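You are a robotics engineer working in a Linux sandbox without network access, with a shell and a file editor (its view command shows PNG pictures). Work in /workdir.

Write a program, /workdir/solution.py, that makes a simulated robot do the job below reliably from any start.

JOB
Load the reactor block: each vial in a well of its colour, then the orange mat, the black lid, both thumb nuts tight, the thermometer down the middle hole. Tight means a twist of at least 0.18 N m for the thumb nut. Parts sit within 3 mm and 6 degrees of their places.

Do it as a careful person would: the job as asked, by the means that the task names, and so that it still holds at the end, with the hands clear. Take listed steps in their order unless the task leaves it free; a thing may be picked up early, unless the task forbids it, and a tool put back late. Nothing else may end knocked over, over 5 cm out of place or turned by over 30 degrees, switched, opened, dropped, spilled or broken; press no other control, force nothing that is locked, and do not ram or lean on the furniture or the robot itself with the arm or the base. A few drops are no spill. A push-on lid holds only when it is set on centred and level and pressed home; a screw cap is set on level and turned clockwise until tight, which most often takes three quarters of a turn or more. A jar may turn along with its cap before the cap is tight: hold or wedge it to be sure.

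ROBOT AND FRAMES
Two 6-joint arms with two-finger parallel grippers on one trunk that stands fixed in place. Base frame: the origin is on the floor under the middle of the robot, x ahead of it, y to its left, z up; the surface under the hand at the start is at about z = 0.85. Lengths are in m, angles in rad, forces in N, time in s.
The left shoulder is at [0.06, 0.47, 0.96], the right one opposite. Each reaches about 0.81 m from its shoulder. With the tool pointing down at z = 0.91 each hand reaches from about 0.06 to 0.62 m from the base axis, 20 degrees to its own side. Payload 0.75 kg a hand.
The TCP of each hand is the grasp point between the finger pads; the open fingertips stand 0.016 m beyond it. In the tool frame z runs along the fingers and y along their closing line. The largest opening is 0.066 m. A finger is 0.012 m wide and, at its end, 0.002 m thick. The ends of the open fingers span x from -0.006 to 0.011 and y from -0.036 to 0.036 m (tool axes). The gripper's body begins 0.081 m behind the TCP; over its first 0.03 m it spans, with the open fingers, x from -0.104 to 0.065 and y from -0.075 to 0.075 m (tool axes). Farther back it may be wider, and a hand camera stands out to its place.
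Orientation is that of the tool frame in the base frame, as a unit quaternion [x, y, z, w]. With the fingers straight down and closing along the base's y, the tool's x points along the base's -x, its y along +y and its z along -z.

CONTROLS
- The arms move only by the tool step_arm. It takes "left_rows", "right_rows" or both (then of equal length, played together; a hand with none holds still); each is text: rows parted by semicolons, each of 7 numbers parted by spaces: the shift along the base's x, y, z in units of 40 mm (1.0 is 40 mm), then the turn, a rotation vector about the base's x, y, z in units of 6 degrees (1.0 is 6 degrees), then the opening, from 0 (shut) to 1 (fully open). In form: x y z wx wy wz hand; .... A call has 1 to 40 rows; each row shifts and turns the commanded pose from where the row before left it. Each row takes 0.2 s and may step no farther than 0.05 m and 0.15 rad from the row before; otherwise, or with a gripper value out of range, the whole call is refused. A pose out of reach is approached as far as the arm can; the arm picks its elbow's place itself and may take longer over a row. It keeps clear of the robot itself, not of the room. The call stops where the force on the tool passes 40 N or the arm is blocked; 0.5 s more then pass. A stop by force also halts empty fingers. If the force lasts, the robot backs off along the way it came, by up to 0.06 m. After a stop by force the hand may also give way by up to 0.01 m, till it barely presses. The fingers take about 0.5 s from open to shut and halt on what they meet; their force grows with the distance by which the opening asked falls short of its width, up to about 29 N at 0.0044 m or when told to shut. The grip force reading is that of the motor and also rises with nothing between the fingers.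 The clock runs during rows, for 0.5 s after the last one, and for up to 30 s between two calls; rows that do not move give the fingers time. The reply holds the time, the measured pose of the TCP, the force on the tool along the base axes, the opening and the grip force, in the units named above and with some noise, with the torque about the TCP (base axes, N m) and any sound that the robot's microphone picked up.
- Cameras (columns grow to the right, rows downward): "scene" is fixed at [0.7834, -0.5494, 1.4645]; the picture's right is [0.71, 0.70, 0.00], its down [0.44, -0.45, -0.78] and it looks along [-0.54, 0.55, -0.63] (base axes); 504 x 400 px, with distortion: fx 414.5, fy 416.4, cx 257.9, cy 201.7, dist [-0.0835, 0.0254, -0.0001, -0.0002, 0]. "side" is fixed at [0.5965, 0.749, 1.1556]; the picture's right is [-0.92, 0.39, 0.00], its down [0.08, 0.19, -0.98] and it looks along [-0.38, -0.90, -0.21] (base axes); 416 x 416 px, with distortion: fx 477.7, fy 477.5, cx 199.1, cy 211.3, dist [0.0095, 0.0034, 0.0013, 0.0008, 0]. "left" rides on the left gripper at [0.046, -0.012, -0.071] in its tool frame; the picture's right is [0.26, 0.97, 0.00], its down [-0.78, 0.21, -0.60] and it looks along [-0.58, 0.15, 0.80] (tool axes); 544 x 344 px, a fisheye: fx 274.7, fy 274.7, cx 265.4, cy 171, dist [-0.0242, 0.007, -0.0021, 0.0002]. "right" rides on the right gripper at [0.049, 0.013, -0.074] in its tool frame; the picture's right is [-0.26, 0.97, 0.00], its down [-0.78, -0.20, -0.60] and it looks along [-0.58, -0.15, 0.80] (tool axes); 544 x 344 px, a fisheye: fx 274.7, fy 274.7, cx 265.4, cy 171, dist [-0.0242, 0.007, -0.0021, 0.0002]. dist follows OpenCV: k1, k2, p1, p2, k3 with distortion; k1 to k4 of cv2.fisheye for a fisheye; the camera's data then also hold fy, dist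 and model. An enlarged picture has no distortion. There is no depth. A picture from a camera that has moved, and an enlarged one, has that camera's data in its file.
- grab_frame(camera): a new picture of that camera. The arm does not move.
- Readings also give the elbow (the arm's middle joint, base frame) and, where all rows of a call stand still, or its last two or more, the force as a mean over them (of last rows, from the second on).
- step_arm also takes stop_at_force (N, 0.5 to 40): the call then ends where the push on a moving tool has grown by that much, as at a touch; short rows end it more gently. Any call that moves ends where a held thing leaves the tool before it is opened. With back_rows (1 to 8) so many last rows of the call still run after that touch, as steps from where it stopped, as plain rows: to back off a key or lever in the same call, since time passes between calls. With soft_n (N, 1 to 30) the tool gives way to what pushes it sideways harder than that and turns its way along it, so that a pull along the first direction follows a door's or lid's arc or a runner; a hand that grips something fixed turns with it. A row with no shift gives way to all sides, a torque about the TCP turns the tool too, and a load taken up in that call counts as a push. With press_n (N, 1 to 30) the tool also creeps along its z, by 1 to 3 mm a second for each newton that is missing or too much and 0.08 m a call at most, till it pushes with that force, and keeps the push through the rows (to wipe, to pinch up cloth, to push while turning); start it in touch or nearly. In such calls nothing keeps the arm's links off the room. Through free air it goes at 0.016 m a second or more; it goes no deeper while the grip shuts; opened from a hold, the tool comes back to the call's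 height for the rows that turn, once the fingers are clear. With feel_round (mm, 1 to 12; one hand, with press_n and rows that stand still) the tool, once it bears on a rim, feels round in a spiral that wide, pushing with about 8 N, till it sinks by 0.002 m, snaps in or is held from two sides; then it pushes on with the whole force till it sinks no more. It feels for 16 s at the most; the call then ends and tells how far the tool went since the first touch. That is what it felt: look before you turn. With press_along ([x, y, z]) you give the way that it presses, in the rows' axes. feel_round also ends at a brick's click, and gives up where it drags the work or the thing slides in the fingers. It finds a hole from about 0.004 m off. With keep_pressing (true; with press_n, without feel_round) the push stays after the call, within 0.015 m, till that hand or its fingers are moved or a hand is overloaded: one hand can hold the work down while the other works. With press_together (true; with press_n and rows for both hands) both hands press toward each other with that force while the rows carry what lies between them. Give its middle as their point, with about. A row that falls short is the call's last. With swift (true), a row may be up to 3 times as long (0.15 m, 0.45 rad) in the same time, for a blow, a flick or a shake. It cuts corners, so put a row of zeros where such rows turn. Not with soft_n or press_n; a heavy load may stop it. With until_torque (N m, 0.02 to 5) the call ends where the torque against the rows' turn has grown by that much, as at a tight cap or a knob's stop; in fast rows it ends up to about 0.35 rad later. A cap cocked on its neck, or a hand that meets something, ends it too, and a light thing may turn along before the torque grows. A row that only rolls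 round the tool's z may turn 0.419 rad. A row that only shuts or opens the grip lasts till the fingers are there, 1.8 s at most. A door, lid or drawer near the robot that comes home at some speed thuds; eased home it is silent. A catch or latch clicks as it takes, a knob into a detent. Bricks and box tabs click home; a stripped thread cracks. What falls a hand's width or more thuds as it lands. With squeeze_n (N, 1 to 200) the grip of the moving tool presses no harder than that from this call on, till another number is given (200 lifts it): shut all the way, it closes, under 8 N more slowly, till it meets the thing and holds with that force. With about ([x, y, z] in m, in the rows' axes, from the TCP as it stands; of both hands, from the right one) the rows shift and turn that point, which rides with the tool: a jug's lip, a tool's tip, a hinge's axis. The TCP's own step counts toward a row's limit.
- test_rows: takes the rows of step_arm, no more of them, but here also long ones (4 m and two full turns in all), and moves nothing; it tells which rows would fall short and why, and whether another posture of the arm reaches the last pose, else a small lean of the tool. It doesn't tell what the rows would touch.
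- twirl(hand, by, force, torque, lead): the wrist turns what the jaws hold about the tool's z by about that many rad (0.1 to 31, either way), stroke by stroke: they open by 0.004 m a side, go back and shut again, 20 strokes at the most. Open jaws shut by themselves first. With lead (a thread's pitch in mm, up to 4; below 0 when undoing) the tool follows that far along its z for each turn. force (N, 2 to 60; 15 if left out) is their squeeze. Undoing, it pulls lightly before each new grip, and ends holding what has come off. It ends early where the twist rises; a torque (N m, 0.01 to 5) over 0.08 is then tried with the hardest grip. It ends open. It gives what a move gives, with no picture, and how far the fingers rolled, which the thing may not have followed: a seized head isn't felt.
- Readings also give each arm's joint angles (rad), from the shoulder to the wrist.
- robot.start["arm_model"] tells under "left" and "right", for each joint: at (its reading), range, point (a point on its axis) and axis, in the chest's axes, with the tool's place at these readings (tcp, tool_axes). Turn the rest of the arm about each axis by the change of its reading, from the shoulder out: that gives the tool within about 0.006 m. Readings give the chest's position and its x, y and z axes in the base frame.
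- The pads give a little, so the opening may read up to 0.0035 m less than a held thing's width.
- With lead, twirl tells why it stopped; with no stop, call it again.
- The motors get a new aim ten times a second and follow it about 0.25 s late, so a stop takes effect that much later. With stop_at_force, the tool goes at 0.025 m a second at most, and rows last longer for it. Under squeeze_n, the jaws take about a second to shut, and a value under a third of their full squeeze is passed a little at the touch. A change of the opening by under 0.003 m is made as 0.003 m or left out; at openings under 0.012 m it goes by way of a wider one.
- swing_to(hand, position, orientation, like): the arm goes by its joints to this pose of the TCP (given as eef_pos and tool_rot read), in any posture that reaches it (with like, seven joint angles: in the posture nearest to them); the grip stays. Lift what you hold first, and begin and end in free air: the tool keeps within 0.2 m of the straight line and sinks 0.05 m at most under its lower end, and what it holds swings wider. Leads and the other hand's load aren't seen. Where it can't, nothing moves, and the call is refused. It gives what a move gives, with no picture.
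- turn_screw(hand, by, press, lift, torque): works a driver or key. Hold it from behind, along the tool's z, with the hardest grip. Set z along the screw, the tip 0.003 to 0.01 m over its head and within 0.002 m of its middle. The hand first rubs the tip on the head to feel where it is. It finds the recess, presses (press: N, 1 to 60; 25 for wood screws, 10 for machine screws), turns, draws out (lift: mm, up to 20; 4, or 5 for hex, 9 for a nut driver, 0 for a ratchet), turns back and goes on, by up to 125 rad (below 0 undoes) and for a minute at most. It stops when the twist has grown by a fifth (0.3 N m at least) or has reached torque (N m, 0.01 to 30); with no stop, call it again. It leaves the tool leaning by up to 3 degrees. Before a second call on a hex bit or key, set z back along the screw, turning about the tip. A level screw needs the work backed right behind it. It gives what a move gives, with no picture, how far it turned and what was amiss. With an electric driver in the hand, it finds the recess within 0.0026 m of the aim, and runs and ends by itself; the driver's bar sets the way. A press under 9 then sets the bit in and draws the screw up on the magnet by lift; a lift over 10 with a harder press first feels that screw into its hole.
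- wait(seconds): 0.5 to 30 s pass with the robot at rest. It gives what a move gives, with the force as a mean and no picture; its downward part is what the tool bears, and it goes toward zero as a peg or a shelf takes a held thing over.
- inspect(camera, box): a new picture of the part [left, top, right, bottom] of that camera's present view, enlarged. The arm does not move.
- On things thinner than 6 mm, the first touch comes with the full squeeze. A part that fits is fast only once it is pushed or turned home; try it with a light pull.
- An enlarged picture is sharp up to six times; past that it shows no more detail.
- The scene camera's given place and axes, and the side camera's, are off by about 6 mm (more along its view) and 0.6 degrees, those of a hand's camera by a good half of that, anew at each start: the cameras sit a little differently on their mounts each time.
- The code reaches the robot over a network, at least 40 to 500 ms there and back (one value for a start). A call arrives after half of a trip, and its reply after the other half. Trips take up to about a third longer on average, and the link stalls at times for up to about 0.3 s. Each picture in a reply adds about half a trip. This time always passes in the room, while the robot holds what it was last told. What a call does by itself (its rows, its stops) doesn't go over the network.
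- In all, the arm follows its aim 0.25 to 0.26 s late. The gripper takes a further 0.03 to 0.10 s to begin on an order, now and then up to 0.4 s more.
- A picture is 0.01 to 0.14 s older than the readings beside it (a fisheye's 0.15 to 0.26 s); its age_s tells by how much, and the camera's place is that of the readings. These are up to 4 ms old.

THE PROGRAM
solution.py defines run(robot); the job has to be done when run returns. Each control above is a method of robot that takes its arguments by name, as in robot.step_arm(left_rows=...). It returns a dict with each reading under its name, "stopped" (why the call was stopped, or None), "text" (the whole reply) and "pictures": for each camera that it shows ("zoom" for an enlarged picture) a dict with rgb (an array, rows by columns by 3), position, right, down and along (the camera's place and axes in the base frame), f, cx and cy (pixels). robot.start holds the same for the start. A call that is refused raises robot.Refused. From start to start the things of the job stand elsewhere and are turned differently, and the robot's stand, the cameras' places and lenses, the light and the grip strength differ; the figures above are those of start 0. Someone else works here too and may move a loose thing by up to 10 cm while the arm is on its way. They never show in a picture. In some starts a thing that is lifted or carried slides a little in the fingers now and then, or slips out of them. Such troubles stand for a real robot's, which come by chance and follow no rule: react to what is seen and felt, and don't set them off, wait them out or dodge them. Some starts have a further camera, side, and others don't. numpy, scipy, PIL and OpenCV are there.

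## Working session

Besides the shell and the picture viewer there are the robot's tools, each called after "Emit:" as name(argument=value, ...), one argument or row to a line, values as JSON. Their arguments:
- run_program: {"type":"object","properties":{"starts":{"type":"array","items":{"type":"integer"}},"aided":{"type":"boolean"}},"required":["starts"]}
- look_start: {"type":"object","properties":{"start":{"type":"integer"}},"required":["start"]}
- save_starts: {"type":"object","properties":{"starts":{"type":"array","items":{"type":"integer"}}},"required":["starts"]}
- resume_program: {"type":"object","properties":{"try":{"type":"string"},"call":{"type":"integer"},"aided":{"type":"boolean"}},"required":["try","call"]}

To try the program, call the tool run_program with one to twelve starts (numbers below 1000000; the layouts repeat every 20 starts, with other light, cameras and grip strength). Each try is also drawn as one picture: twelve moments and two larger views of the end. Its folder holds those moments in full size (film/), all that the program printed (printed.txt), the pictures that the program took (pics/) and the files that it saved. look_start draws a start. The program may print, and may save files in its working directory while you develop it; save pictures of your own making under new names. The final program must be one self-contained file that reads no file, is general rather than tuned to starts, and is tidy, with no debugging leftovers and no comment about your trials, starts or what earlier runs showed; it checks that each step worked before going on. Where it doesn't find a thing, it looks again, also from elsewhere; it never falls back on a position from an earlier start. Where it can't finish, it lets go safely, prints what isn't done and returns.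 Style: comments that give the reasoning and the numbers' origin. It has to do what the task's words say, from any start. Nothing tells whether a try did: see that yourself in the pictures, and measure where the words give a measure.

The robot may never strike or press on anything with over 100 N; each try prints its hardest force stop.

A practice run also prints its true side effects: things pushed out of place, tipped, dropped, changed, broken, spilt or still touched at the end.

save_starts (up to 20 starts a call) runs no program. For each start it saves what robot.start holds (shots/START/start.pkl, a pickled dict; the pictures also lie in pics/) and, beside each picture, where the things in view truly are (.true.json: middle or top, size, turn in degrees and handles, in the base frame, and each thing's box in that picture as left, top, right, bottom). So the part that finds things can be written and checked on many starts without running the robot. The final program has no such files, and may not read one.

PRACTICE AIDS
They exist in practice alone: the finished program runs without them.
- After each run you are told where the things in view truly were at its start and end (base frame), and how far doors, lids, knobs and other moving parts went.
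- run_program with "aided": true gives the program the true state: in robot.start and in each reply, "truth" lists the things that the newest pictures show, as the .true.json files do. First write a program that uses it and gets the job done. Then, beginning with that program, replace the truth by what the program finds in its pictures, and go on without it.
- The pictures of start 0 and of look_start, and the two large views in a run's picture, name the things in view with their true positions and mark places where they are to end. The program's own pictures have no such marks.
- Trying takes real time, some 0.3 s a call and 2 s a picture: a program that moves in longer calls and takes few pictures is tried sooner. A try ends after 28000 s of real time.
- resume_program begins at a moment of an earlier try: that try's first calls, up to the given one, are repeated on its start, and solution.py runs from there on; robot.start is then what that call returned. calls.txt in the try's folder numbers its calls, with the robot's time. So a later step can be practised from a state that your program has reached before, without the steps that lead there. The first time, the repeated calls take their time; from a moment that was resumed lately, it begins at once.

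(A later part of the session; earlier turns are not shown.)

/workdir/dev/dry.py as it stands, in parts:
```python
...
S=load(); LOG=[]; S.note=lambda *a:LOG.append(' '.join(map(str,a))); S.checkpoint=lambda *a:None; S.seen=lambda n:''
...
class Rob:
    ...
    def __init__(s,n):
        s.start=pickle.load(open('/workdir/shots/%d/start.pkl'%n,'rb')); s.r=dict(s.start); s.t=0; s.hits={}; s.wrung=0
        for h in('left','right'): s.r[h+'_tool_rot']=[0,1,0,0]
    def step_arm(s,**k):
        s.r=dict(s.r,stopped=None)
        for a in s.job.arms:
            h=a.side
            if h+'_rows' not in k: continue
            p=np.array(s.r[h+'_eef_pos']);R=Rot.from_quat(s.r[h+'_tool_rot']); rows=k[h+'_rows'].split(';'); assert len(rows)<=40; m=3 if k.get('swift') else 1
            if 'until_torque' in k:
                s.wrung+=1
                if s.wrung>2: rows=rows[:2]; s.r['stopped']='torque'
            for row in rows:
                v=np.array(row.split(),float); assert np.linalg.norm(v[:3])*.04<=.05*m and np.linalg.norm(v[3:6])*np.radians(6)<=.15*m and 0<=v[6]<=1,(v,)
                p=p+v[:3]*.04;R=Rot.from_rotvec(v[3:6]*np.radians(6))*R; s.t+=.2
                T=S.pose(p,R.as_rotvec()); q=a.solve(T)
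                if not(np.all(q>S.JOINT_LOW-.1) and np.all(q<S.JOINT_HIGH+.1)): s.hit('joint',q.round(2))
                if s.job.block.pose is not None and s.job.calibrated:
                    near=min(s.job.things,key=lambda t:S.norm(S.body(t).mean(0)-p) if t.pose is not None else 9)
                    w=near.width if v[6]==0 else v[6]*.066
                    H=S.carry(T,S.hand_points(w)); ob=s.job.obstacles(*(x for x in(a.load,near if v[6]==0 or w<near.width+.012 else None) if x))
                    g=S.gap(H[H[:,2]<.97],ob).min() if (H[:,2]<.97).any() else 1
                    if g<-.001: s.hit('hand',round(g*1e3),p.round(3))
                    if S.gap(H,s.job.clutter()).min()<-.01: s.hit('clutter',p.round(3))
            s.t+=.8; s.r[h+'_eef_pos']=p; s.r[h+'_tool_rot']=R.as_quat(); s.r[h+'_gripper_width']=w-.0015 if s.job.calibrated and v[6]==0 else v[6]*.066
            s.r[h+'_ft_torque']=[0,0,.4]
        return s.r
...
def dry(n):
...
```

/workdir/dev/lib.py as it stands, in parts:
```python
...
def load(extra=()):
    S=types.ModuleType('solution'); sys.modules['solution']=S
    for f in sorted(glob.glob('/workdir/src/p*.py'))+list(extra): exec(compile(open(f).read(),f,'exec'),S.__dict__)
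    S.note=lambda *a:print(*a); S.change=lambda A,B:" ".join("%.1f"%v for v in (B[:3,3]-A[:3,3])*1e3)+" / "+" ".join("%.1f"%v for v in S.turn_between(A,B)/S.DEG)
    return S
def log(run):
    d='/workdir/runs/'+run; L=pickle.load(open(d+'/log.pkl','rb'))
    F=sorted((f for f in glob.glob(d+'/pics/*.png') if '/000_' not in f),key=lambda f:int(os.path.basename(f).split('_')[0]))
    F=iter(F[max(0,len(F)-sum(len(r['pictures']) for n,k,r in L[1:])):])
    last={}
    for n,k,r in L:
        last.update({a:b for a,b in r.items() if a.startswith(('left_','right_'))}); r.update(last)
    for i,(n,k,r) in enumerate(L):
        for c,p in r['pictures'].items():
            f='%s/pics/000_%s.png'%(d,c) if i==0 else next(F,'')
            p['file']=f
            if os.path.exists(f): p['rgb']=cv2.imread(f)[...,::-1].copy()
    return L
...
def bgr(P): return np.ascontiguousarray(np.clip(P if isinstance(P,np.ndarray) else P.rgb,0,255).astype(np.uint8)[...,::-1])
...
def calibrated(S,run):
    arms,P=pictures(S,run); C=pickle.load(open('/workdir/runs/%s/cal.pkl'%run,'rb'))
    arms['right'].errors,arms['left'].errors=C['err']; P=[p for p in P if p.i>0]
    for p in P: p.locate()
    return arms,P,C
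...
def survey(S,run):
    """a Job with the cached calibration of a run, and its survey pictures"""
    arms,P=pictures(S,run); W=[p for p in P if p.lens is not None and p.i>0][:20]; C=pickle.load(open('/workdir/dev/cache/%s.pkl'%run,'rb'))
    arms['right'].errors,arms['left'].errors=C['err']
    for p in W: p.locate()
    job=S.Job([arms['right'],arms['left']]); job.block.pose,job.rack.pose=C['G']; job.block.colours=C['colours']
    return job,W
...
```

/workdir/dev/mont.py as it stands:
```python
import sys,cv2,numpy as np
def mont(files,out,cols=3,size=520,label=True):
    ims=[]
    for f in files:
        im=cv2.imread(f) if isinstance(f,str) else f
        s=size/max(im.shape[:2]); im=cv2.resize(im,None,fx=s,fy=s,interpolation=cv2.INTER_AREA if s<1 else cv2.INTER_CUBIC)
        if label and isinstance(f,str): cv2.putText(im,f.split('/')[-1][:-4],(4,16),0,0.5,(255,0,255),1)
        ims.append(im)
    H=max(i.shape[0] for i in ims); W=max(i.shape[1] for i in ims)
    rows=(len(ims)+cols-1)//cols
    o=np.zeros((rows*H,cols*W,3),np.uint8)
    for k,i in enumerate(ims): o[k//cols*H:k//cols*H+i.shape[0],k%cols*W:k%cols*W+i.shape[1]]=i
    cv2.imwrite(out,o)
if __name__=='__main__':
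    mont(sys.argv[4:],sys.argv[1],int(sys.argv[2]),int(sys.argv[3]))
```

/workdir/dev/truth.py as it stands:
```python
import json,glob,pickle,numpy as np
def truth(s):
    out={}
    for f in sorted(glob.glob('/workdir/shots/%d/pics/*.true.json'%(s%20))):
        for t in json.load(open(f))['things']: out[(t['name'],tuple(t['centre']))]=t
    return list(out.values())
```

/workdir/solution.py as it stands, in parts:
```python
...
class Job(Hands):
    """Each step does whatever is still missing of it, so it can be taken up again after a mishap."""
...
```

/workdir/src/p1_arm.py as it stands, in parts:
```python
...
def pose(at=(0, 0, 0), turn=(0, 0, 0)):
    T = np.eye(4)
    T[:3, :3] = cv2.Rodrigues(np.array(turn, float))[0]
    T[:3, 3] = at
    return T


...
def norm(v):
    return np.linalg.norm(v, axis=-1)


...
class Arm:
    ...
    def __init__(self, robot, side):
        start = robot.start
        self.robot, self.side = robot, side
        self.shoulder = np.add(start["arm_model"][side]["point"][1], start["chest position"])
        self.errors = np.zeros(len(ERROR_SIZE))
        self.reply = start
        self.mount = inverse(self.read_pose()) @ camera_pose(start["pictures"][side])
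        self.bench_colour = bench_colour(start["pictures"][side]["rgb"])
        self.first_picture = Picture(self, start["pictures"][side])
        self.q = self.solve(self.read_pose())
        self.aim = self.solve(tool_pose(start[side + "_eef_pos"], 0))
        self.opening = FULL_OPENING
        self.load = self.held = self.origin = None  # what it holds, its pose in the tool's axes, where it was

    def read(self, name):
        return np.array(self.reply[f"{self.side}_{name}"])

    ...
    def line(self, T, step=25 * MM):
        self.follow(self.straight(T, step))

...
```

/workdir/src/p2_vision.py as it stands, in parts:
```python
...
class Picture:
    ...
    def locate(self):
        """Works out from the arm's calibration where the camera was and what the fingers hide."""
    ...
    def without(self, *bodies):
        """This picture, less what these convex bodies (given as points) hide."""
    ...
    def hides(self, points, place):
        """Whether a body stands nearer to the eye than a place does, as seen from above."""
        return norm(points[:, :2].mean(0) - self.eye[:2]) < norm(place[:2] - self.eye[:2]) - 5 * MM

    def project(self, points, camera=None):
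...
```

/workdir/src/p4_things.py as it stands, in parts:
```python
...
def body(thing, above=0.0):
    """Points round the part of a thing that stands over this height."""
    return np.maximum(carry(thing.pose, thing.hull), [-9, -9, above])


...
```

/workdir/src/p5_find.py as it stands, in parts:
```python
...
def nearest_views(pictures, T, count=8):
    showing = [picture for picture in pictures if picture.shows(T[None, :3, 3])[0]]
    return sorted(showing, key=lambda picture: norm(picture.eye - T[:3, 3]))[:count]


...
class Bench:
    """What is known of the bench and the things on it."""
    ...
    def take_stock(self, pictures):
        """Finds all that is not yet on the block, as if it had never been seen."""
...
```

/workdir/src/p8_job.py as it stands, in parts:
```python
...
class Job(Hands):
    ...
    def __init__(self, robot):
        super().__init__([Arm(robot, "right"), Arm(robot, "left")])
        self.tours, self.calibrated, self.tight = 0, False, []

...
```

```bash
cd /workdir && python3 - <<'E'
s=open('dev/dry.py').read()
s=s.replace("near=min(s.job.things,key=lambda t:S.norm(S.body(t).mean(0)-p) if t.pose is not None else 9)","near=a.load or min(s.job.things,key=lambda t:S.norm(S.body(t).mean(0)-p) if t.pose is not None else 9)")
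open('dev/dry.py','w').write(s)
E
time (seq 0 19 | OMP_NUM_THREADS=1 xargs -P2 -n5 python3 dev/dry.py) 2>&1 | cut -c1-900
```

```text
0 t 1505 grips 20 max lean 40 strokes 13 {'stroke right 22 0.0', 'stroke right 23 0.0'}  {('clutter', 'route orange mat right to go'): (array([ 0.5 , -0.17,  0.94]),)}
1 t 1669 grips 22 max lean 30 strokes 13 {'stroke left 22 0.0', 'stroke right 23 0.0'}  {('clutter', 'route blue vial left to goal'): (array([0.47, 0.3 , 1.07]),), ('clutter', 'route orange mat right to go'): (array([ 0.49, -0.11,  0.91]),)}
2 t 1021 grips 15 max lean 20 strokes 0 set() EXC recovery: TROUBLE no hand can take the black lid there {('clutter', 'route orange mat right to go'): (array([0.43, 0.24, 1.05]),)}
3 t 1648 grips 23 max lean 40 strokes 14 {'stroke right 22 0.0'}  {('clutter', 'route red vial left to [ 0.2'): (array([0.46, 0.31, 1.05]),)}
4 t 1696 grips 23 max lean 50 strokes 14 {'stroke right 22 0.0'}  {('clutter', 'route orange mat right to go'): (array([ 0.54, -0.16,  0.92]),)}
5 t 1632 grips 22 max lean 50 strokes 13 {'stroke right 22 0.0', 'stroke right 23 0.0'}  
6 t 1481 grips 19 max lean 25 strokes 14 {'stroke left 22 0.0', 'stroke right 22 0.0'}  {('clutter', 'route orange mat left to goa'): (array([0.47, 0.35, 1.1 ]),)}
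7 t 1683 grips 22 max lean 50 strokes 21 {'stroke right 12 10.000000000000012', 'stroke right 11 10.000000000000012', 'stroke right 22 0.0'}  {('clutter', 'route orange mat right to go'): (array([ 0.55, -0.16,  0.92]),)}
8 t 1608 grips 21 max lean 40 strokes 14 {'stroke right 22 0.0'}  {('clutter', 'route orange mat right to go'): (array([ 0.5 , -0.23,  0.91]),)}
9 t 1730 grips 24 max lean 50 strokes 13 {'stroke right 22 0.0', 'stroke right 23 0.0'}  
10 t 1432 grips 19 max lean 40 strokes 13 {'stroke right 22 0.0', 'stroke right 23 0.0'}  {('clutter', 'route orange mat right to go'): (array([ 0.56, -0.21,  0.94]),)}
11 t 1513 grips 20 max lean 40 strokes 13 {'stroke right 22 0.0', 'stroke right 23 0.0'}  {('clutter', 'route blue vial left to [ 0.'): (array([0.47, 0.27, 1.03]),), ('clutter', 'route orange mat right to go'): (array([ 0.5 , -0.25,  0.91]),)}
12 t 1601 grips 21 max lean 50 strokes 14 {'stroke right 22 0.0'}  {('clutter', 'route purple vial left to [ '): (array([0.51, 0.27, 1.03]),), ('clutter', 'route orange mat right to go'): (array([ 0.56, -0.22,  0.92]),), ('clutter', 'stroke right 22 0.0'): (array([0.52, 0.25, 1.07]),)}
13 t 1049 grips 15 max lean 20 strokes 0 set() EXC recovery: TROUBLE no hand can take the thumb nut there {('clutter', 'route black lid right to goa'): (array([0.46, 0.29, 1.05]),)}
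14 t 1547 grips 21 max lean 40 strokes 14 {'stroke right 22 0.0'}  
15 t 1671 grips 22 max lean 40 strokes 14 {'stroke right 22 0.0'}  {('clutter', 'route purple vial left to [ '): (array([0.46, 0.3 , 1.02]),), ('clutter', 'route orange mat right to go'): (array([ 0.5 , -0.2 ,  0.91]),), ('clutter', 'route thermometer left to go'): (array([0.5 , 0.18, 1.07]),)}
16 t 1628 grips 21 max lean 50 strokes 14 {'stroke right 22 0.0'}  {('clutter', 'route orange mat right to go'): (array([ 0.56, -0.17,  0.94]),), ('clutter', 'route black lid right to goa'): (array([0.52, 0.21, 1.06]),)}
17 t 1508 grips 20 max lean 50 strokes 12 {'stroke left 23 0.0', 'stroke right 23 0.0'}  {('clutter', 'route orange mat right to go'): (array([ 0.54, -0.04,  0.96]),), ('clutter', 'route thumb nut left to [0.3'): (array([0.49, 0.1 , 0.96]),)}
18 t 1667 grips 22 max lean 50 strokes 24 {'stroke right 9 40.000000000000014', 'stroke right 22 0.0'}  {('clutter', 'route orange mat right to go'): (array([ 0.6 , -0.19,  0.92]),), ('hand', 'stroke right 9 40.0000000000'): (-2, array([ 0.49, -0.03,  0.94]))}
19 t 701 grips 9 max lean 20 strokes 0 set() EXC recovery: TROUBLE no hand can take the purple vial there {('clutter', 'route green vial left to [0.'): (array([0.47, 0.31, 1.07]),), ('clutter', 'route yellow vial right to g'): (array([0.43, 0.23, 1.05]),)}
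real	4m40.944s
user	8m43.746s
sys	0m0.273s
```

```bash
cd /workdir && ls shots/2/pics && python3 dev/mont.py v/a.png 2 800 shots/2/pics/000_scene.png shots/13/pics/000_scene.png shots/19/pics/000_scene.png shots/18/pics/000_scene.png && python3 - <<'E'
import sys; sys.path.insert(0,'dev')
from truth import truth
for n in (2,13,19):
    print(n)
    for t in truth(n): print('  ',t['name'],t['centre'],t['size'],t['yaw'],t['tilt'])
E
```

```text
000_left.json
000_left.png
000_left.true.json
000_right.json
000_right.png
000_right.true.json
000_scene.json
000_scene.png
000_scene.true.json
000_side.json
000_side.png
000_side.true.json
2
   reactor block [0.373, -0.133, 0.891] [0.208, 0.058, 0.083] 92.0 0
   red vial [0.44, -0.03, 0.872] [0.015, 0.015, 0.045] -6.0 0
   yellow vial [0.285, 0.222, 0.872] [0.015, 0.015, 0.045] 1.0 0
   green vial [0.424, 0.012, 0.872] [0.015, 0.015, 0.045] -76.0 0
   blue vial [0.415, 0.243, 0.872] [0.015, 0.015, 0.045] 171.0 0
   purple vial [0.249, 0.042, 0.872] [0.015, 0.015, 0.045] 33.0 0
   blue vial [0.361, 0.188, 0.872] [0.015, 0.015, 0.045] -76.0 0
   purple vial [0.244, 0.135, 0.872] [0.015, 0.015, 0.045] -13.0 0
   red vial [0.466, 0.217, 0.872] [0.015, 0.015, 0.045] 95.0 0
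   yellow vial [0.389, 0.011, 0.872] [0.015, 0.015, 0.045] -138.0 0
   green vial [0.25, 0.096, 0.872] [0.015, 0.015, 0.045] 111.0 0
   seal mat [0.481, -0.166, 0.862] [0.208, 0.058, 0.005] -92.0 0
   reactor lid [0.289, -0.097, 0.865] [0.208, 0.058, 0.01] -90.0 0
   thermometer [0.469, 0.147, 0.904] [0.027, 0.027, 0.069] -90.0 0
   thumb nut [0.34, 0.117, 0.876] [0.027, 0.027, 0.016] -13.0 0
   thumb nut [0.33, 0.242, 0.858] [0.027, 0.027, 0.016] 61.0 0
13
   reactor block [0.39, -0.06, 0.891] [0.208, 0.058, 0.083] -90.0 0
   red vial [0.459, 0.285, 0.872] [0.015, 0.015, 0.045] -13.0 0
   yellow vial [0.394, 0.245, 0.872] [0.015, 0.015, 0.045] 113.0 0
   green vial [0.384, 0.282, 0.872] [0.015, 0.015, 0.045] -26.0 0
   blue vial [0.325, 0.287, 0.872] [0.015, 0.015, 0.045] 104.0 0
   purple vial [0.345, 0.067, 0.872] [0.015, 0.015, 0.045] 94.0 0
   blue vial [0.242, 0.175, 0.872] [0.015, 0.015, 0.045] -46.0 0
   purple vial [0.25, 0.258, 0.872] [0.015, 0.015, 0.045] -130.0 0
   red vial [0.446, 0.059, 0.872] [0.015, 0.015, 0.045] 76.0 0
   yellow vial [0.301, 0.113, 0.876] [0.015, 0.015, 0.045] -90.0 0
   green vial [0.406, 0.066, 0.872] [0.015, 0.015, 0.045] -19.0 0
   seal mat [0.47, -0.107, 0.862] [0.208, 0.058, 0.005] -88.0 0
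   reactor lid [0.274, -0.041, 0.865] [0.208, 0.058, 0.01] -93.0 0
   thermometer [0.469, 0.197, 0.904] [0.027, 0.027, 0.069] -90.0 0
   thumb nut [0.288, 0.079, 0.862] [0.027, 0.027, 0.016] -178.0 90
   thumb nut [0.441, 0.144, 0.876] [0.027, 0.027, 0.016] -39.0 0
19
   reactor block [0.373, -0.138, 0.891] [0.208, 0.058, 0.083] -98.0 0
   red vial [0.307, 0.243, 0.872] [0.015, 0.015, 0.045] -76.0 0
   yellow vial [0.244, 0.025, 0.872] [0.015, 0.015, 0.045] 108.0 0
   green vial [0.469, 0.063, 0.876] [0.015, 0.015, 0.045] -90.0 0
   blue vial [0.46, -0.004, 0.872] [0.015, 0.015, 0.045] -97.0 0
   purple vial [0.33, 0.204, 0.857] [0.015, 0.015, 0.045] -14.0 91
   blue vial [0.4, 0.024, 0.872] [0.015, 0.015, 0.045] -18.0 0
   purple vial [0.312, 0.007, 0.872] [0.015, 0.015, 0.045] -163.0 0
   red vial [0.328, 0.294, 0.872] [0.015, 0.015, 0.045] -171.0 0
   yellow vial [0.251, 0.162, 0.872] [0.015, 0.015, 0.045] -17.0 0
   green vial [0.243, 0.115, 0.872] [0.015, 0.015, 0.045] -156.0 0
   seal mat [0.48, -0.136, 0.862] [0.208, 0.058, 0.005] -94.0 0
   reactor lid [0.269, -0.134, 0.865] [0.208, 0.058, 0.01] -95.0 0
   thermometer [0.469, 0.147, 0.904] [0.027, 0.027, 0.069] -90.0 0
   thumb nut [0.422, 0.208, 0.858] [0.027, 0.027, 0.016] 115.0 0
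   thumb nut [0.473, 0.215, 0.858] [0.027, 0.027, 0.016] -54.0 0
```

View /workdir/v/a.png

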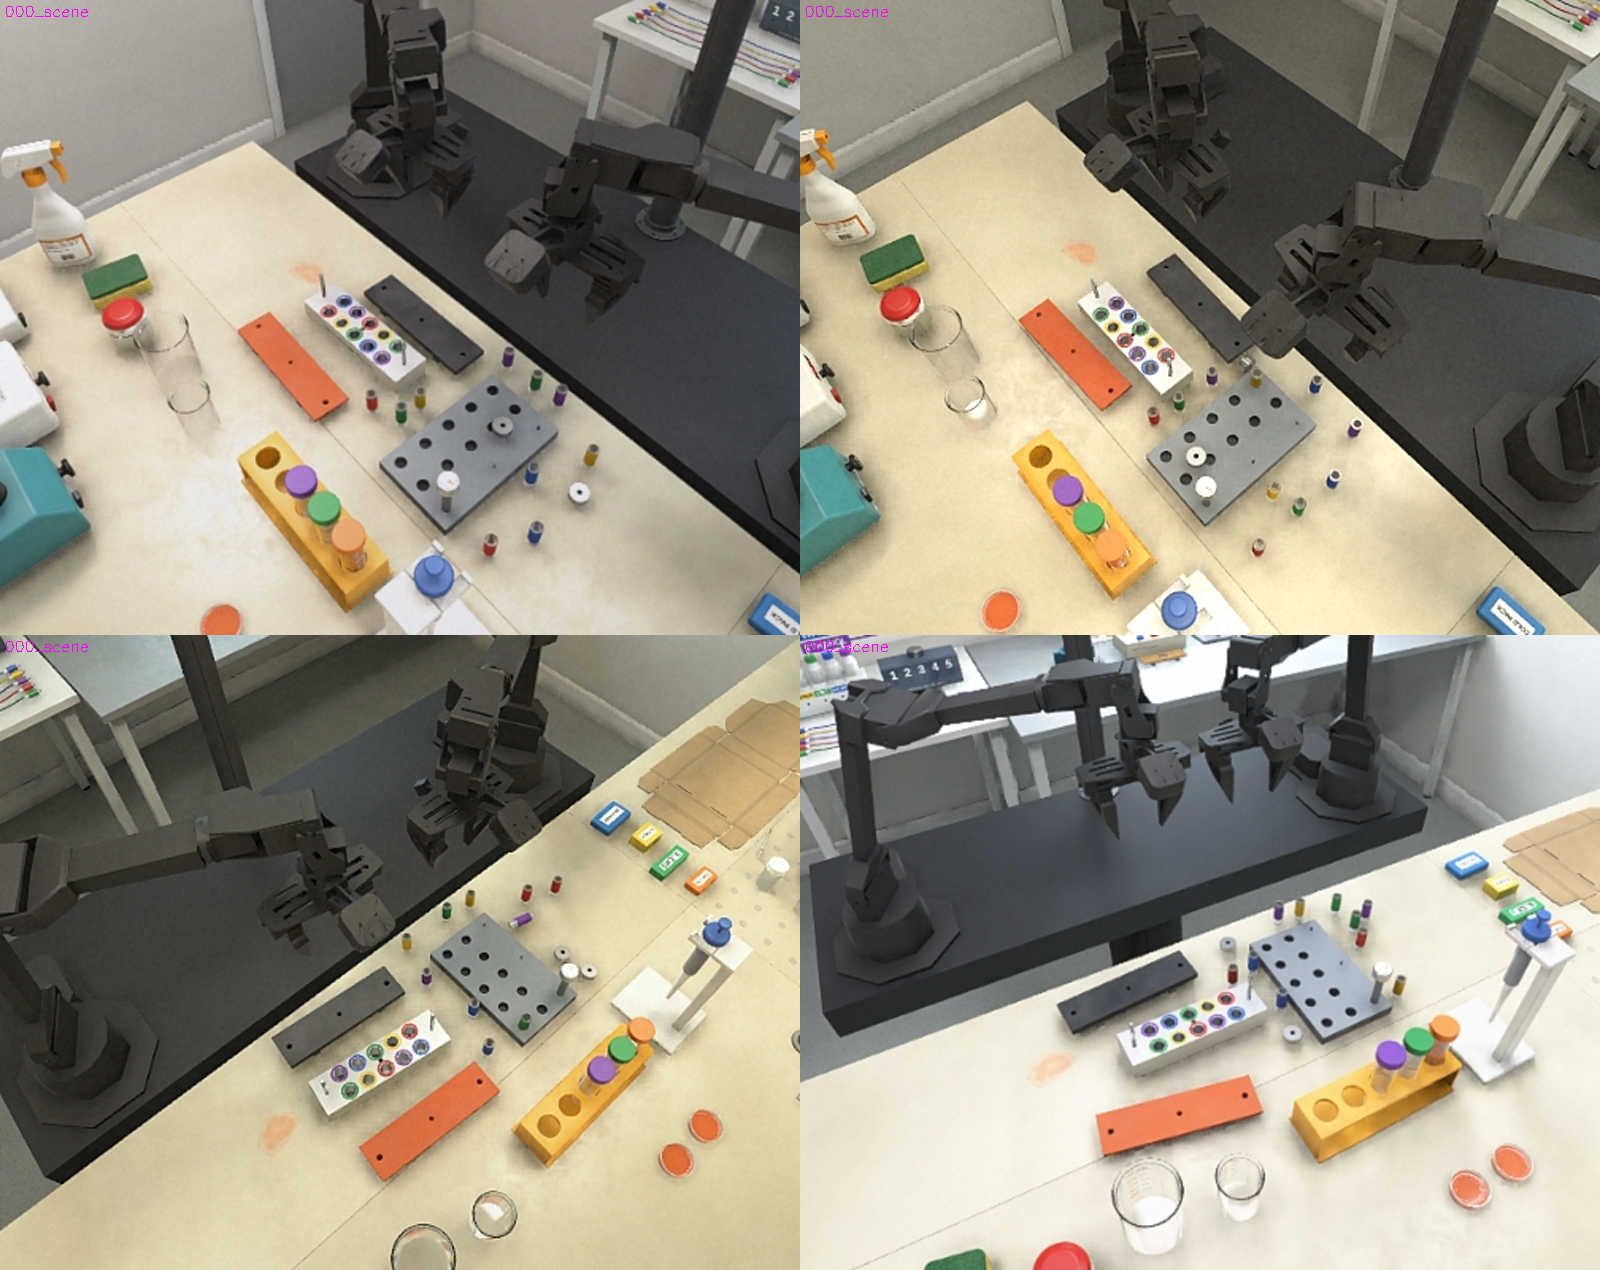

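```bash
cd /workdir && cat > dev/i1.py <<'E'
from lib import *
import json
ims=[]
for n,cam in ((18,'scene'),(2,'scene'),(19,'scene'),(17,'scene')):
    st=pickle.load(open('/workdir/shots/%d/start.pkl'%n,'rb')); p=st['pictures'][cam]; D={t['name']:t for t in truth(n)}
    rack=np.array(D['thermometer']['centre'][:2])-[.084,.063]
    R=np.array([p['right'],p['down'],p['along']]); K=np.array([[p['f'],0,p['cx']],[0,p.get('fy',p['f']),p['cy']],[0,0,1]])
    g=np.stack(np.meshgrid(np.arange(.5,-.2,-.001),np.arange(.35,-.6,-.001),indexing='ij'),-1)+rack
    P=np.dstack([g,np.full(g.shape[:2],.85)]).reshape(-1,3)
    uv=cv2.projectPoints((P-p['position'])@R.T,np.zeros(3),np.zeros(3),K,np.array(p['dist'],float))[0].reshape(g.shape).astype(np.float32)
    im=bgr(cv2.remap(p['rgb'],uv,None,cv2.INTER_CUBIC))
    for x in np.arange(0,.5,.1): cv2.line(im,(0,int((.5-x)*1000)),(950,int((.5-x)*1000)),(255,0,0),1); cv2.putText(im,'%.1f'%x,(0,int((.5-x)*1000)),0,.5,(255,0,0))
    for y in np.arange(-.5,.35,.1): cv2.line(im,(int((.35-y)*1000),0),(int((.35-y)*1000),700),(255,0,0),1); cv2.putText(im,'%.1f'%y,(int((.35-y)*1000),690),0,.5,(255,0,0))
    print(n,rack,p['position'][:2]-rack,p['position'][2],np.array(D['seal mat']['centre'][:2])-rack)
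    ims.append(im)
cv2.imwrite('/workdir/v/a.png',np.vstack([np.hstack(ims[:2]),np.hstack(ims[2:])]))
for n in range(20):
    D={t['name']:t for t in truth(n)}; rack=np.array(D['thermometer']['centre'][:2])-[.084,.063]
    print(n,rack,'mat',np.array(D['seal mat']['centre'][:2])-rack,D['seal mat']['yaw'],'lid',np.array(D['reactor lid']['centre'][:2])-rack,'block',np.array(D['reactor block']['centre'][:2])-rack)
E
python3 dev/i1.py
```

```text
18 [0.48 0.08] [ 0.49 -0.41] 1.5825 [ 0.12 -0.27]
2 [0.38 0.08] [0.34 0.3 ] 1.6287 [ 0.1  -0.25]
19 [0.38 0.08] [ 0.26 -0.4 ] 1.7179 [ 0.1  -0.22]
17 [0.43 0.18] [ 0.45 -0.17] 1.6306 [ 0.11 -0.18]
0 [0.38 0.03] mat [ 0.12 -0.2 ] -85.0 lid [-0.11 -0.21] block [ 0.01 -0.22]
1 [0.38 0.13] mat [ 0.1  -0.24] -90.0 lid [-0.1  -0.24] block [ 0.  -0.2]
2 [0.38 0.08] mat [ 0.1  -0.25] -92.0 lid [-0.1  -0.18] block [-0.01 -0.22]
3 [0.38 0.03] mat [ 0.09 -0.21] -96.0 lid [-0.11 -0.19] block [-0.01 -0.21]
4 [0.43 0.03] mat [ 0.1 -0.2] -88.0 lid [-0.11 -0.28] block [ 0.02 -0.24]
5 [0.43 0.03] mat [ 0.06 -0.23] -90.0 lid [-0.11 -0.19] block [-0.02 -0.23]
6 [0.38 0.18] mat [ 0.1  -0.23] -74.0 lid [-0.12 -0.2 ] block [-0.02 -0.22]
7 [0.43 0.08] mat [ 0.11 -0.24] -78.0 lid [-0.11 -0.24] block [-0.01 -0.23]
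8 [0.38 0.03] mat [ 0.11 -0.26] -90.0 lid [-0.12 -0.19] block [-0.  -0.2]
9 [0.43 0.03] mat [ 0.09 -0.24] -87.0 lid [-0.09 -0.2 ] block [ 0.01 -0.21]
10 [ 0.43 -0.02] mat [ 0.12 -0.2 ] -86.0 lid [-0.1 -0.2] block [-0.02 -0.2 ]
11 [ 0.38 -0.02] mat [ 0.11 -0.24] -95.0 lid [-0.1 -0.3] block [ 0.   -0.22]
12 [0.43 0.03] mat [ 0.12 -0.26] -88.0 lid [-0.11 -0.24] block [ 0.   -0.27]
13 [0.38 0.13] mat [ 0.09 -0.24] -88.0 lid [-0.11 -0.18] block [ 0.01 -0.19]
14 [ 0.43 -0.02] mat [ 0.1 -0.2] -91.0 lid [-0.11 -0.2 ] block [ 0.  -0.2]
15 [0.38 0.08] mat [ 0.11 -0.29] -96.0 lid [-0.1  -0.29] block [ 0.01 -0.22]
16 [0.43 0.03] mat [ 0.12 -0.21] -82.0 lid [-0.12 -0.24] block [ 0.   -0.23]
17 [0.43 0.18] mat [ 0.11 -0.18] -91.0 lid [-0.1  -0.23] block [ 0.01 -0.19]
18 [0.48 0.08] mat [ 0.12 -0.27] -101.0 lid [-0.1  -0.25] block [ 0.01 -0.19]
19 [0.38 0.08] mat [ 0.1  -0.22] -94.0 lid [-0.12 -0.22] block [-0.01 -0.22]
```

View /workdir/v/a.png

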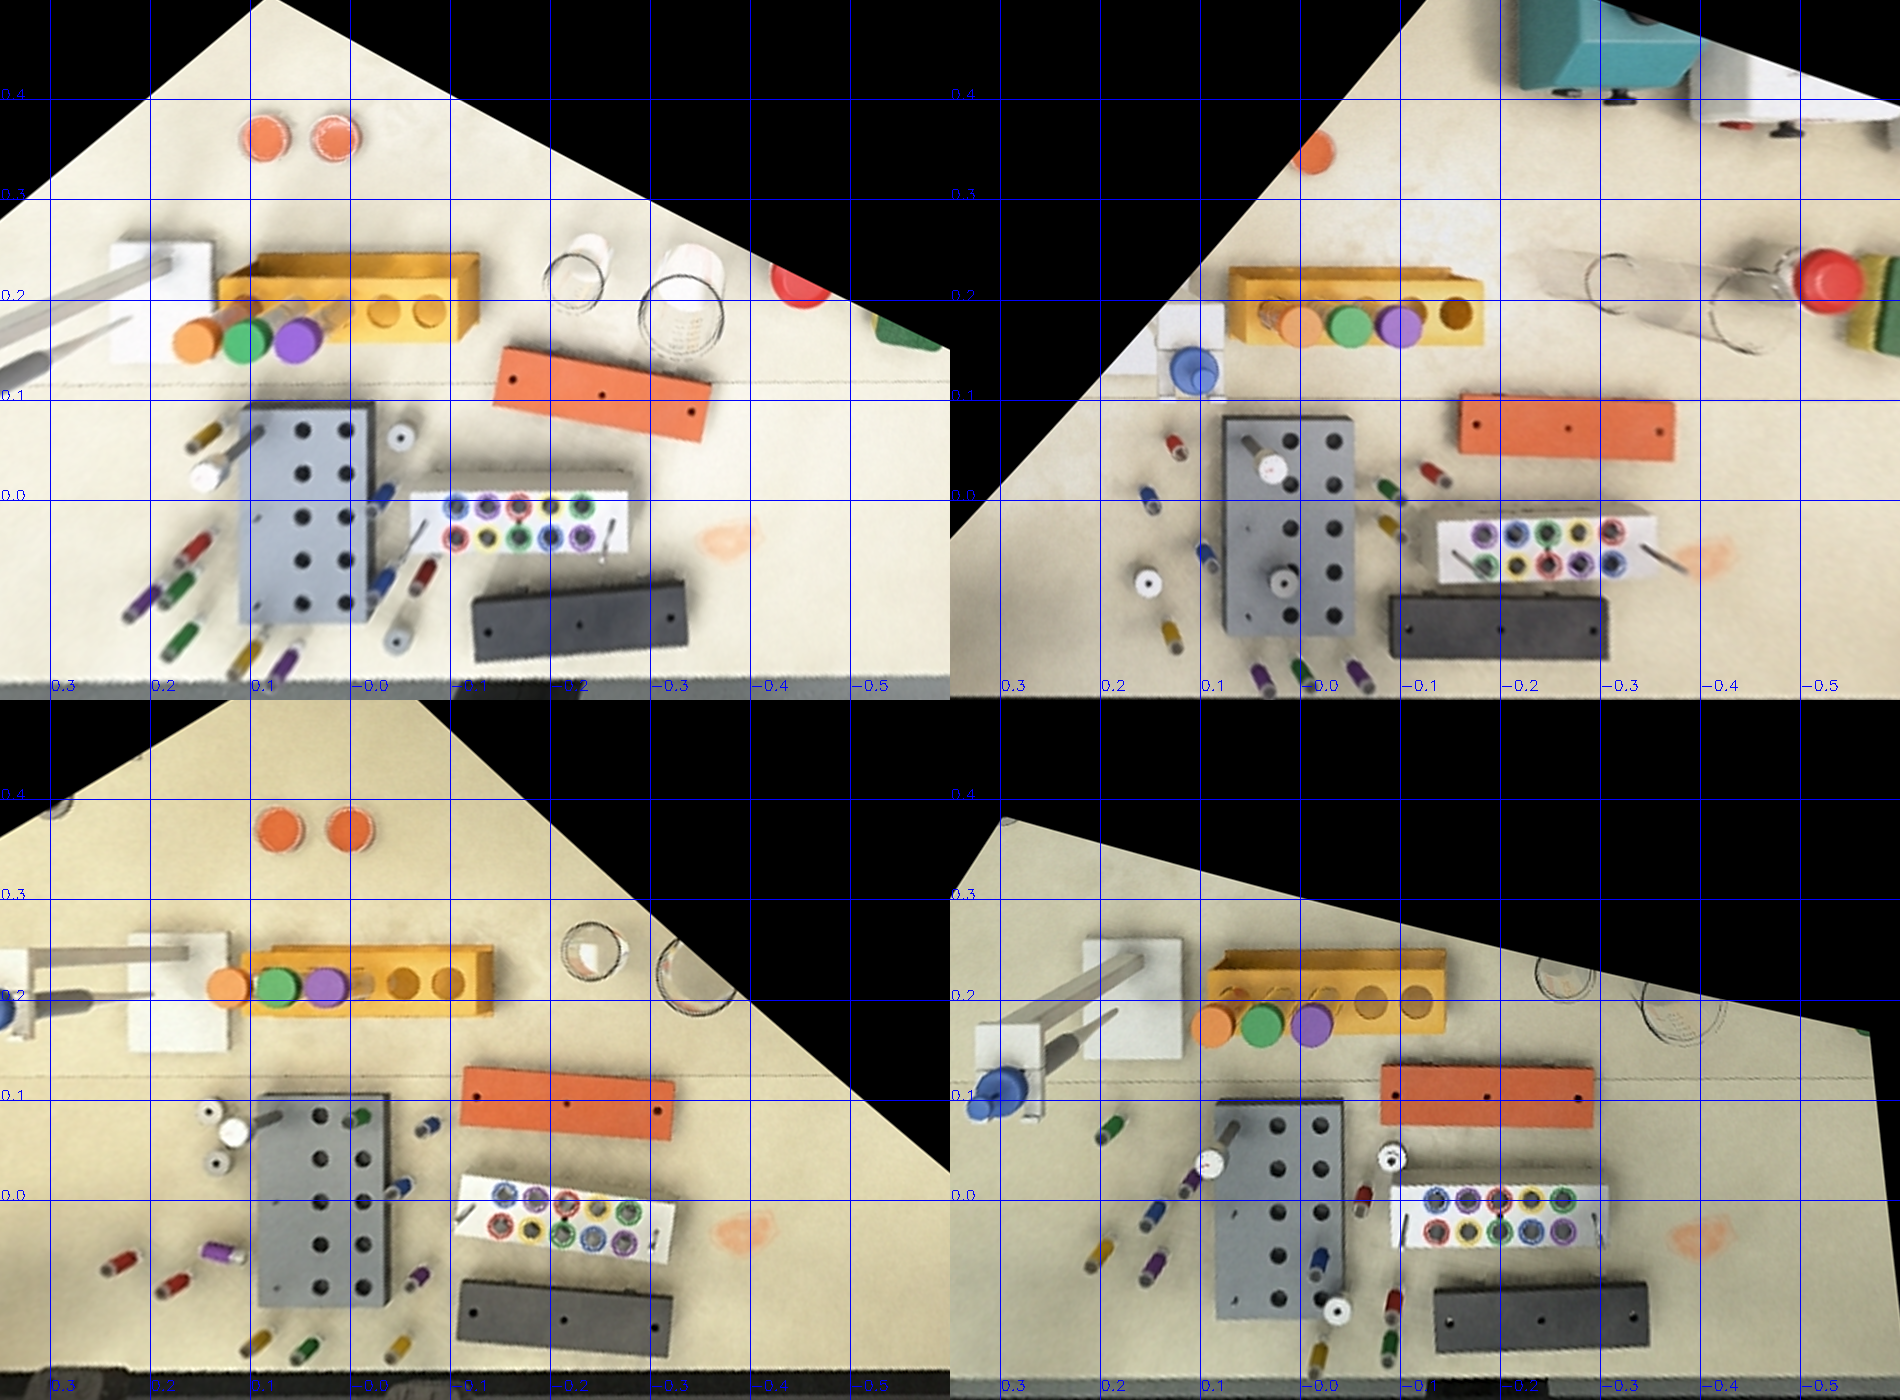

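```bash
cd /workdir && ls dev/cache && cat dev/h4.py dev/h4p.sh && cat shots/13/pics/000_left.true.json | python3 -c "
import json,sys
d=json.load(sys.stdin)
for t in (d if isinstance(d,list) else d.get('things',d)):
    if 'nut' in str(t): print(t)
"; python3 - <<'E'
import json
for c in ('scene','left','right'):
    d=json.load(open('/workdir/shots/19/pics/000_%s.true.json'%c))
    for t in (d if isinstance(d,list) else d.get('things',d)):
        if 'purple' in str(t): print(c,t)
E
```

```text
010_start20.pkl
010_start24.pkl
010_start25.pkl
010_start26.pkl
010_start33.pkl
010_start34.pkl
010_start37.pkl
010_start38.pkl
010_start39.pkl
011_start57.pkl
018_start40.pkl
018_start46.pkl
018_start58.pkl
018_start63.pkl
from lib import *
S=load(); LOG=[]; S.note=lambda *a:LOG.append(' '.join(map(str,a)))
def compare(job,start):
    out=[]; T=true_poses(S,job,start); worst=0
    for nm,c,yaw,tilt,size in T:
        mine=[t for t in job.things if t.name==nm and t.pose is not None]
        if nm in('reactor block',): continue
        d=[S.carry(t.pose,[0,0,size[2]/2])-c for t in mine]
        if not d: out.append('MISSING '+nm); continue
        k=np.argmin(S.norm(np.array(d))); t=mine[k]; tl=np.degrees(np.arccos(np.clip(t.pose[2,2],-1,1)))
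        if S.norm(d[k])>.007 or abs(tl-tilt)>10: out.append('BAD %s %s tilt %d/%d'%(nm,(d[k]*1e3).round(),tl,tilt))
        else: worst=max(worst,S.norm(d[k]))
    return out,round(worst*1e3,1)
if __name__=='__main__':
  for run in sys.argv[1:]:
    job,W=survey(S,run); LOG.clear(); t=time.time()
    Zs=[]
    if run<'011':
        arms,P,C=calibrated(S,run); Zs=[p for p in P if p.lens is None]
        for p in Zs: p.arm.errors=job.arms[p.arm.side=='left'].errors; p.locate()
    def close_ups(thing,middle):
        V=[p for p in Zs if S.norm(p.project(middle[None])[0]-np.array(p.open.shape[::-1])/2)<140][:2]
        others=[S.body(v) for v in job.vials if v.pose is not None and v is not thing]
        LOG.append('ZOOM' if V else 'nozoom')
        return [p.without(*(o for o in others if p.hides(o,middle))) for p in V] or S.nearest_views(W,S.pose(middle))
    job.close_ups=close_ups
    job.take_stock(W)
    print(run,*compare(job,int(run.split('start')[1])),round(time.time()-t)); print('    '+' | '.join(l.replace('fits ','').replace(' vial','') for l in LOG).replace('np.float64',''))
#!/bin/sh
# runs a script over all cached surveys on two CPUs
cd /workdir; ls dev/cache | sed 's/.pkl//' | OMP_NUM_THREADS=1 xargs -P2 -n2 python3 "$@"
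{'name': 'thumb nut', 'centre': [0.288, 0.079, 0.862], 'size': [0.027, 0.027, 0.016], 'yaw': -178.0, 'tilt': 90, 'foot_top_z': [0.845, 0.88], 'box': [170, 21, 190, 45]}
{'name': 'thumb nut', 'centre': [0.441, 0.144, 0.876], 'size': [0.027, 0.027, 0.016], 'yaw': -39.0, 'tilt': 0, 'foot_top_z': [0.868, 0.884], 'box': [202, 145, 222, 166]}
scene {'name': 'purple vial', 'centre': [0.33, 0.204, 0.857], 'size': [0.015, 0.015, 0.045], 'yaw': -14.0, 'tilt': 91, 'foot_top_z': [0.847, 0.867], 'box': [319, 175, 336, 186]}
scene {'name': 'purple vial', 'centre': [0.312, 0.007, 0.872], 'size': [0.015, 0.015, 0.045], 'yaw': -163.0, 'tilt': 0, 'foot_top_z': [0.85, 0.895], 'box': [266, 209, 272, 222]}
left {'name': 'purple vial', 'centre': [0.33, 0.204, 0.857], 'size': [0.015, 0.015, 0.045], 'yaw': -14.0, 'tilt': 91, 'foot_top_z': [0.847, 0.867], 'box': [334, 116, 369, 142]}
left {'name': 'purple vial', 'centre': [0.312, 0.007, 0.872], 'size': [0.015, 0.015, 0.045], 'yaw': -163.0, 'tilt': 0, 'foot_top_z': [0.85, 0.895], 'box': [172, 62, 199, 88]}
right {'name': 'purple vial', 'centre': [0.33, 0.204, 0.857], 'size': [0.015, 0.015, 0.045], 'yaw': -14.0, 'tilt': 91, 'foot_top_z': [0.847, 0.867], 'box': [488, 46, 517, 69]}
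right {'name': 'purple vial', 'centre': [0.312, 0.007, 0.872], 'size': [0.015, 0.015, 0.045], 'yaw': -163.0, 'tilt': 0, 'foot_top_z': [0.85, 0.895], 'box': [375, 50, 405, 76]}
```

```bash
cd /workdir && cat > dev/i2.py <<'E'
from lib import *
S=load(); S.note=lambda *a:None
out={}
for run in ('010_start33','010_start39'):
    job,W=survey(S,run)
    arms,P,C=calibrated(S,run); Zs=[p for p in P if p.lens is None]
    for p in Zs: p.arm.errors=job.arms[p.arm.side=='left'].errors; p.locate()
    def close_ups(thing,middle):
        V=[p for p in Zs if S.norm(p.project(middle[None])[0]-np.array(p.open.shape[::-1])/2)<140][:2]
        others=[S.body(v) for v in job.vials if v.pose is not None and v is not thing]
        return [p.without(*(o for o in others if p.hides(o,middle))) for p in V] or S.nearest_views(W,S.pose(middle))
    job.close_ups=close_ups
    job.take_stock(W)
    for t in job.things:
        if t.pose is not None and t.pose[2,2]<.5: print(run,t.name,t.pose[:3,3]*1e3,t.pose[:3,2],job.rack.pose[:3,3]*1e3)
E
python3 dev/i2.py
```

```text
Traceback (most recent call last):
  File "/workdir/dev/i2.py", line 5, in <module>
    job,W=survey(S,run)
          ~~~~~~^^^^^^^
  File "/workdir/dev/lib.py", line 86, in survey
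    job=S.Job([arms['right'],arms['left']]); job.block.pose,job.rack.pose=C['G']; job.block.colours=C['colours']
  File "/workdir/src/p8_job.py", line 13, in __init__
    super().__init__([Arm(robot, "right"), Arm(robot, "left")])
                      ~~~^^^^^^^^^^^^^^^^
  File "/workdir/src/p1_arm.py", line 119, in __init__
    start = robot.start
            ^^^^^^^^^^^
AttributeError: 'list' object has no attribute 'start'. Did you mean: 'sort'?
```

```bash
cd /workdir && python3 - <<'E'
s=open('dev/lib.py').read()
s=s.replace("job=S.Job([arms['right'],arms['left']]); job.block.pose","job=S.Job.__new__(S.Job); S.Bench.__init__(job,[arms['right'],arms['left']]); job.block.pose")
open('dev/lib.py','w').write(s)
E
python3 dev/i2.py
```

```text
010_start33 thumb nut [292.48  69.26 861.89] [ 0.02  1.   -0.01] [389.73 132.34 868.  ]
010_start39 purple vial [332.84 179.69 858.08] [0.25 0.97 0.  ] [391.89  80.04 868.  ]
```

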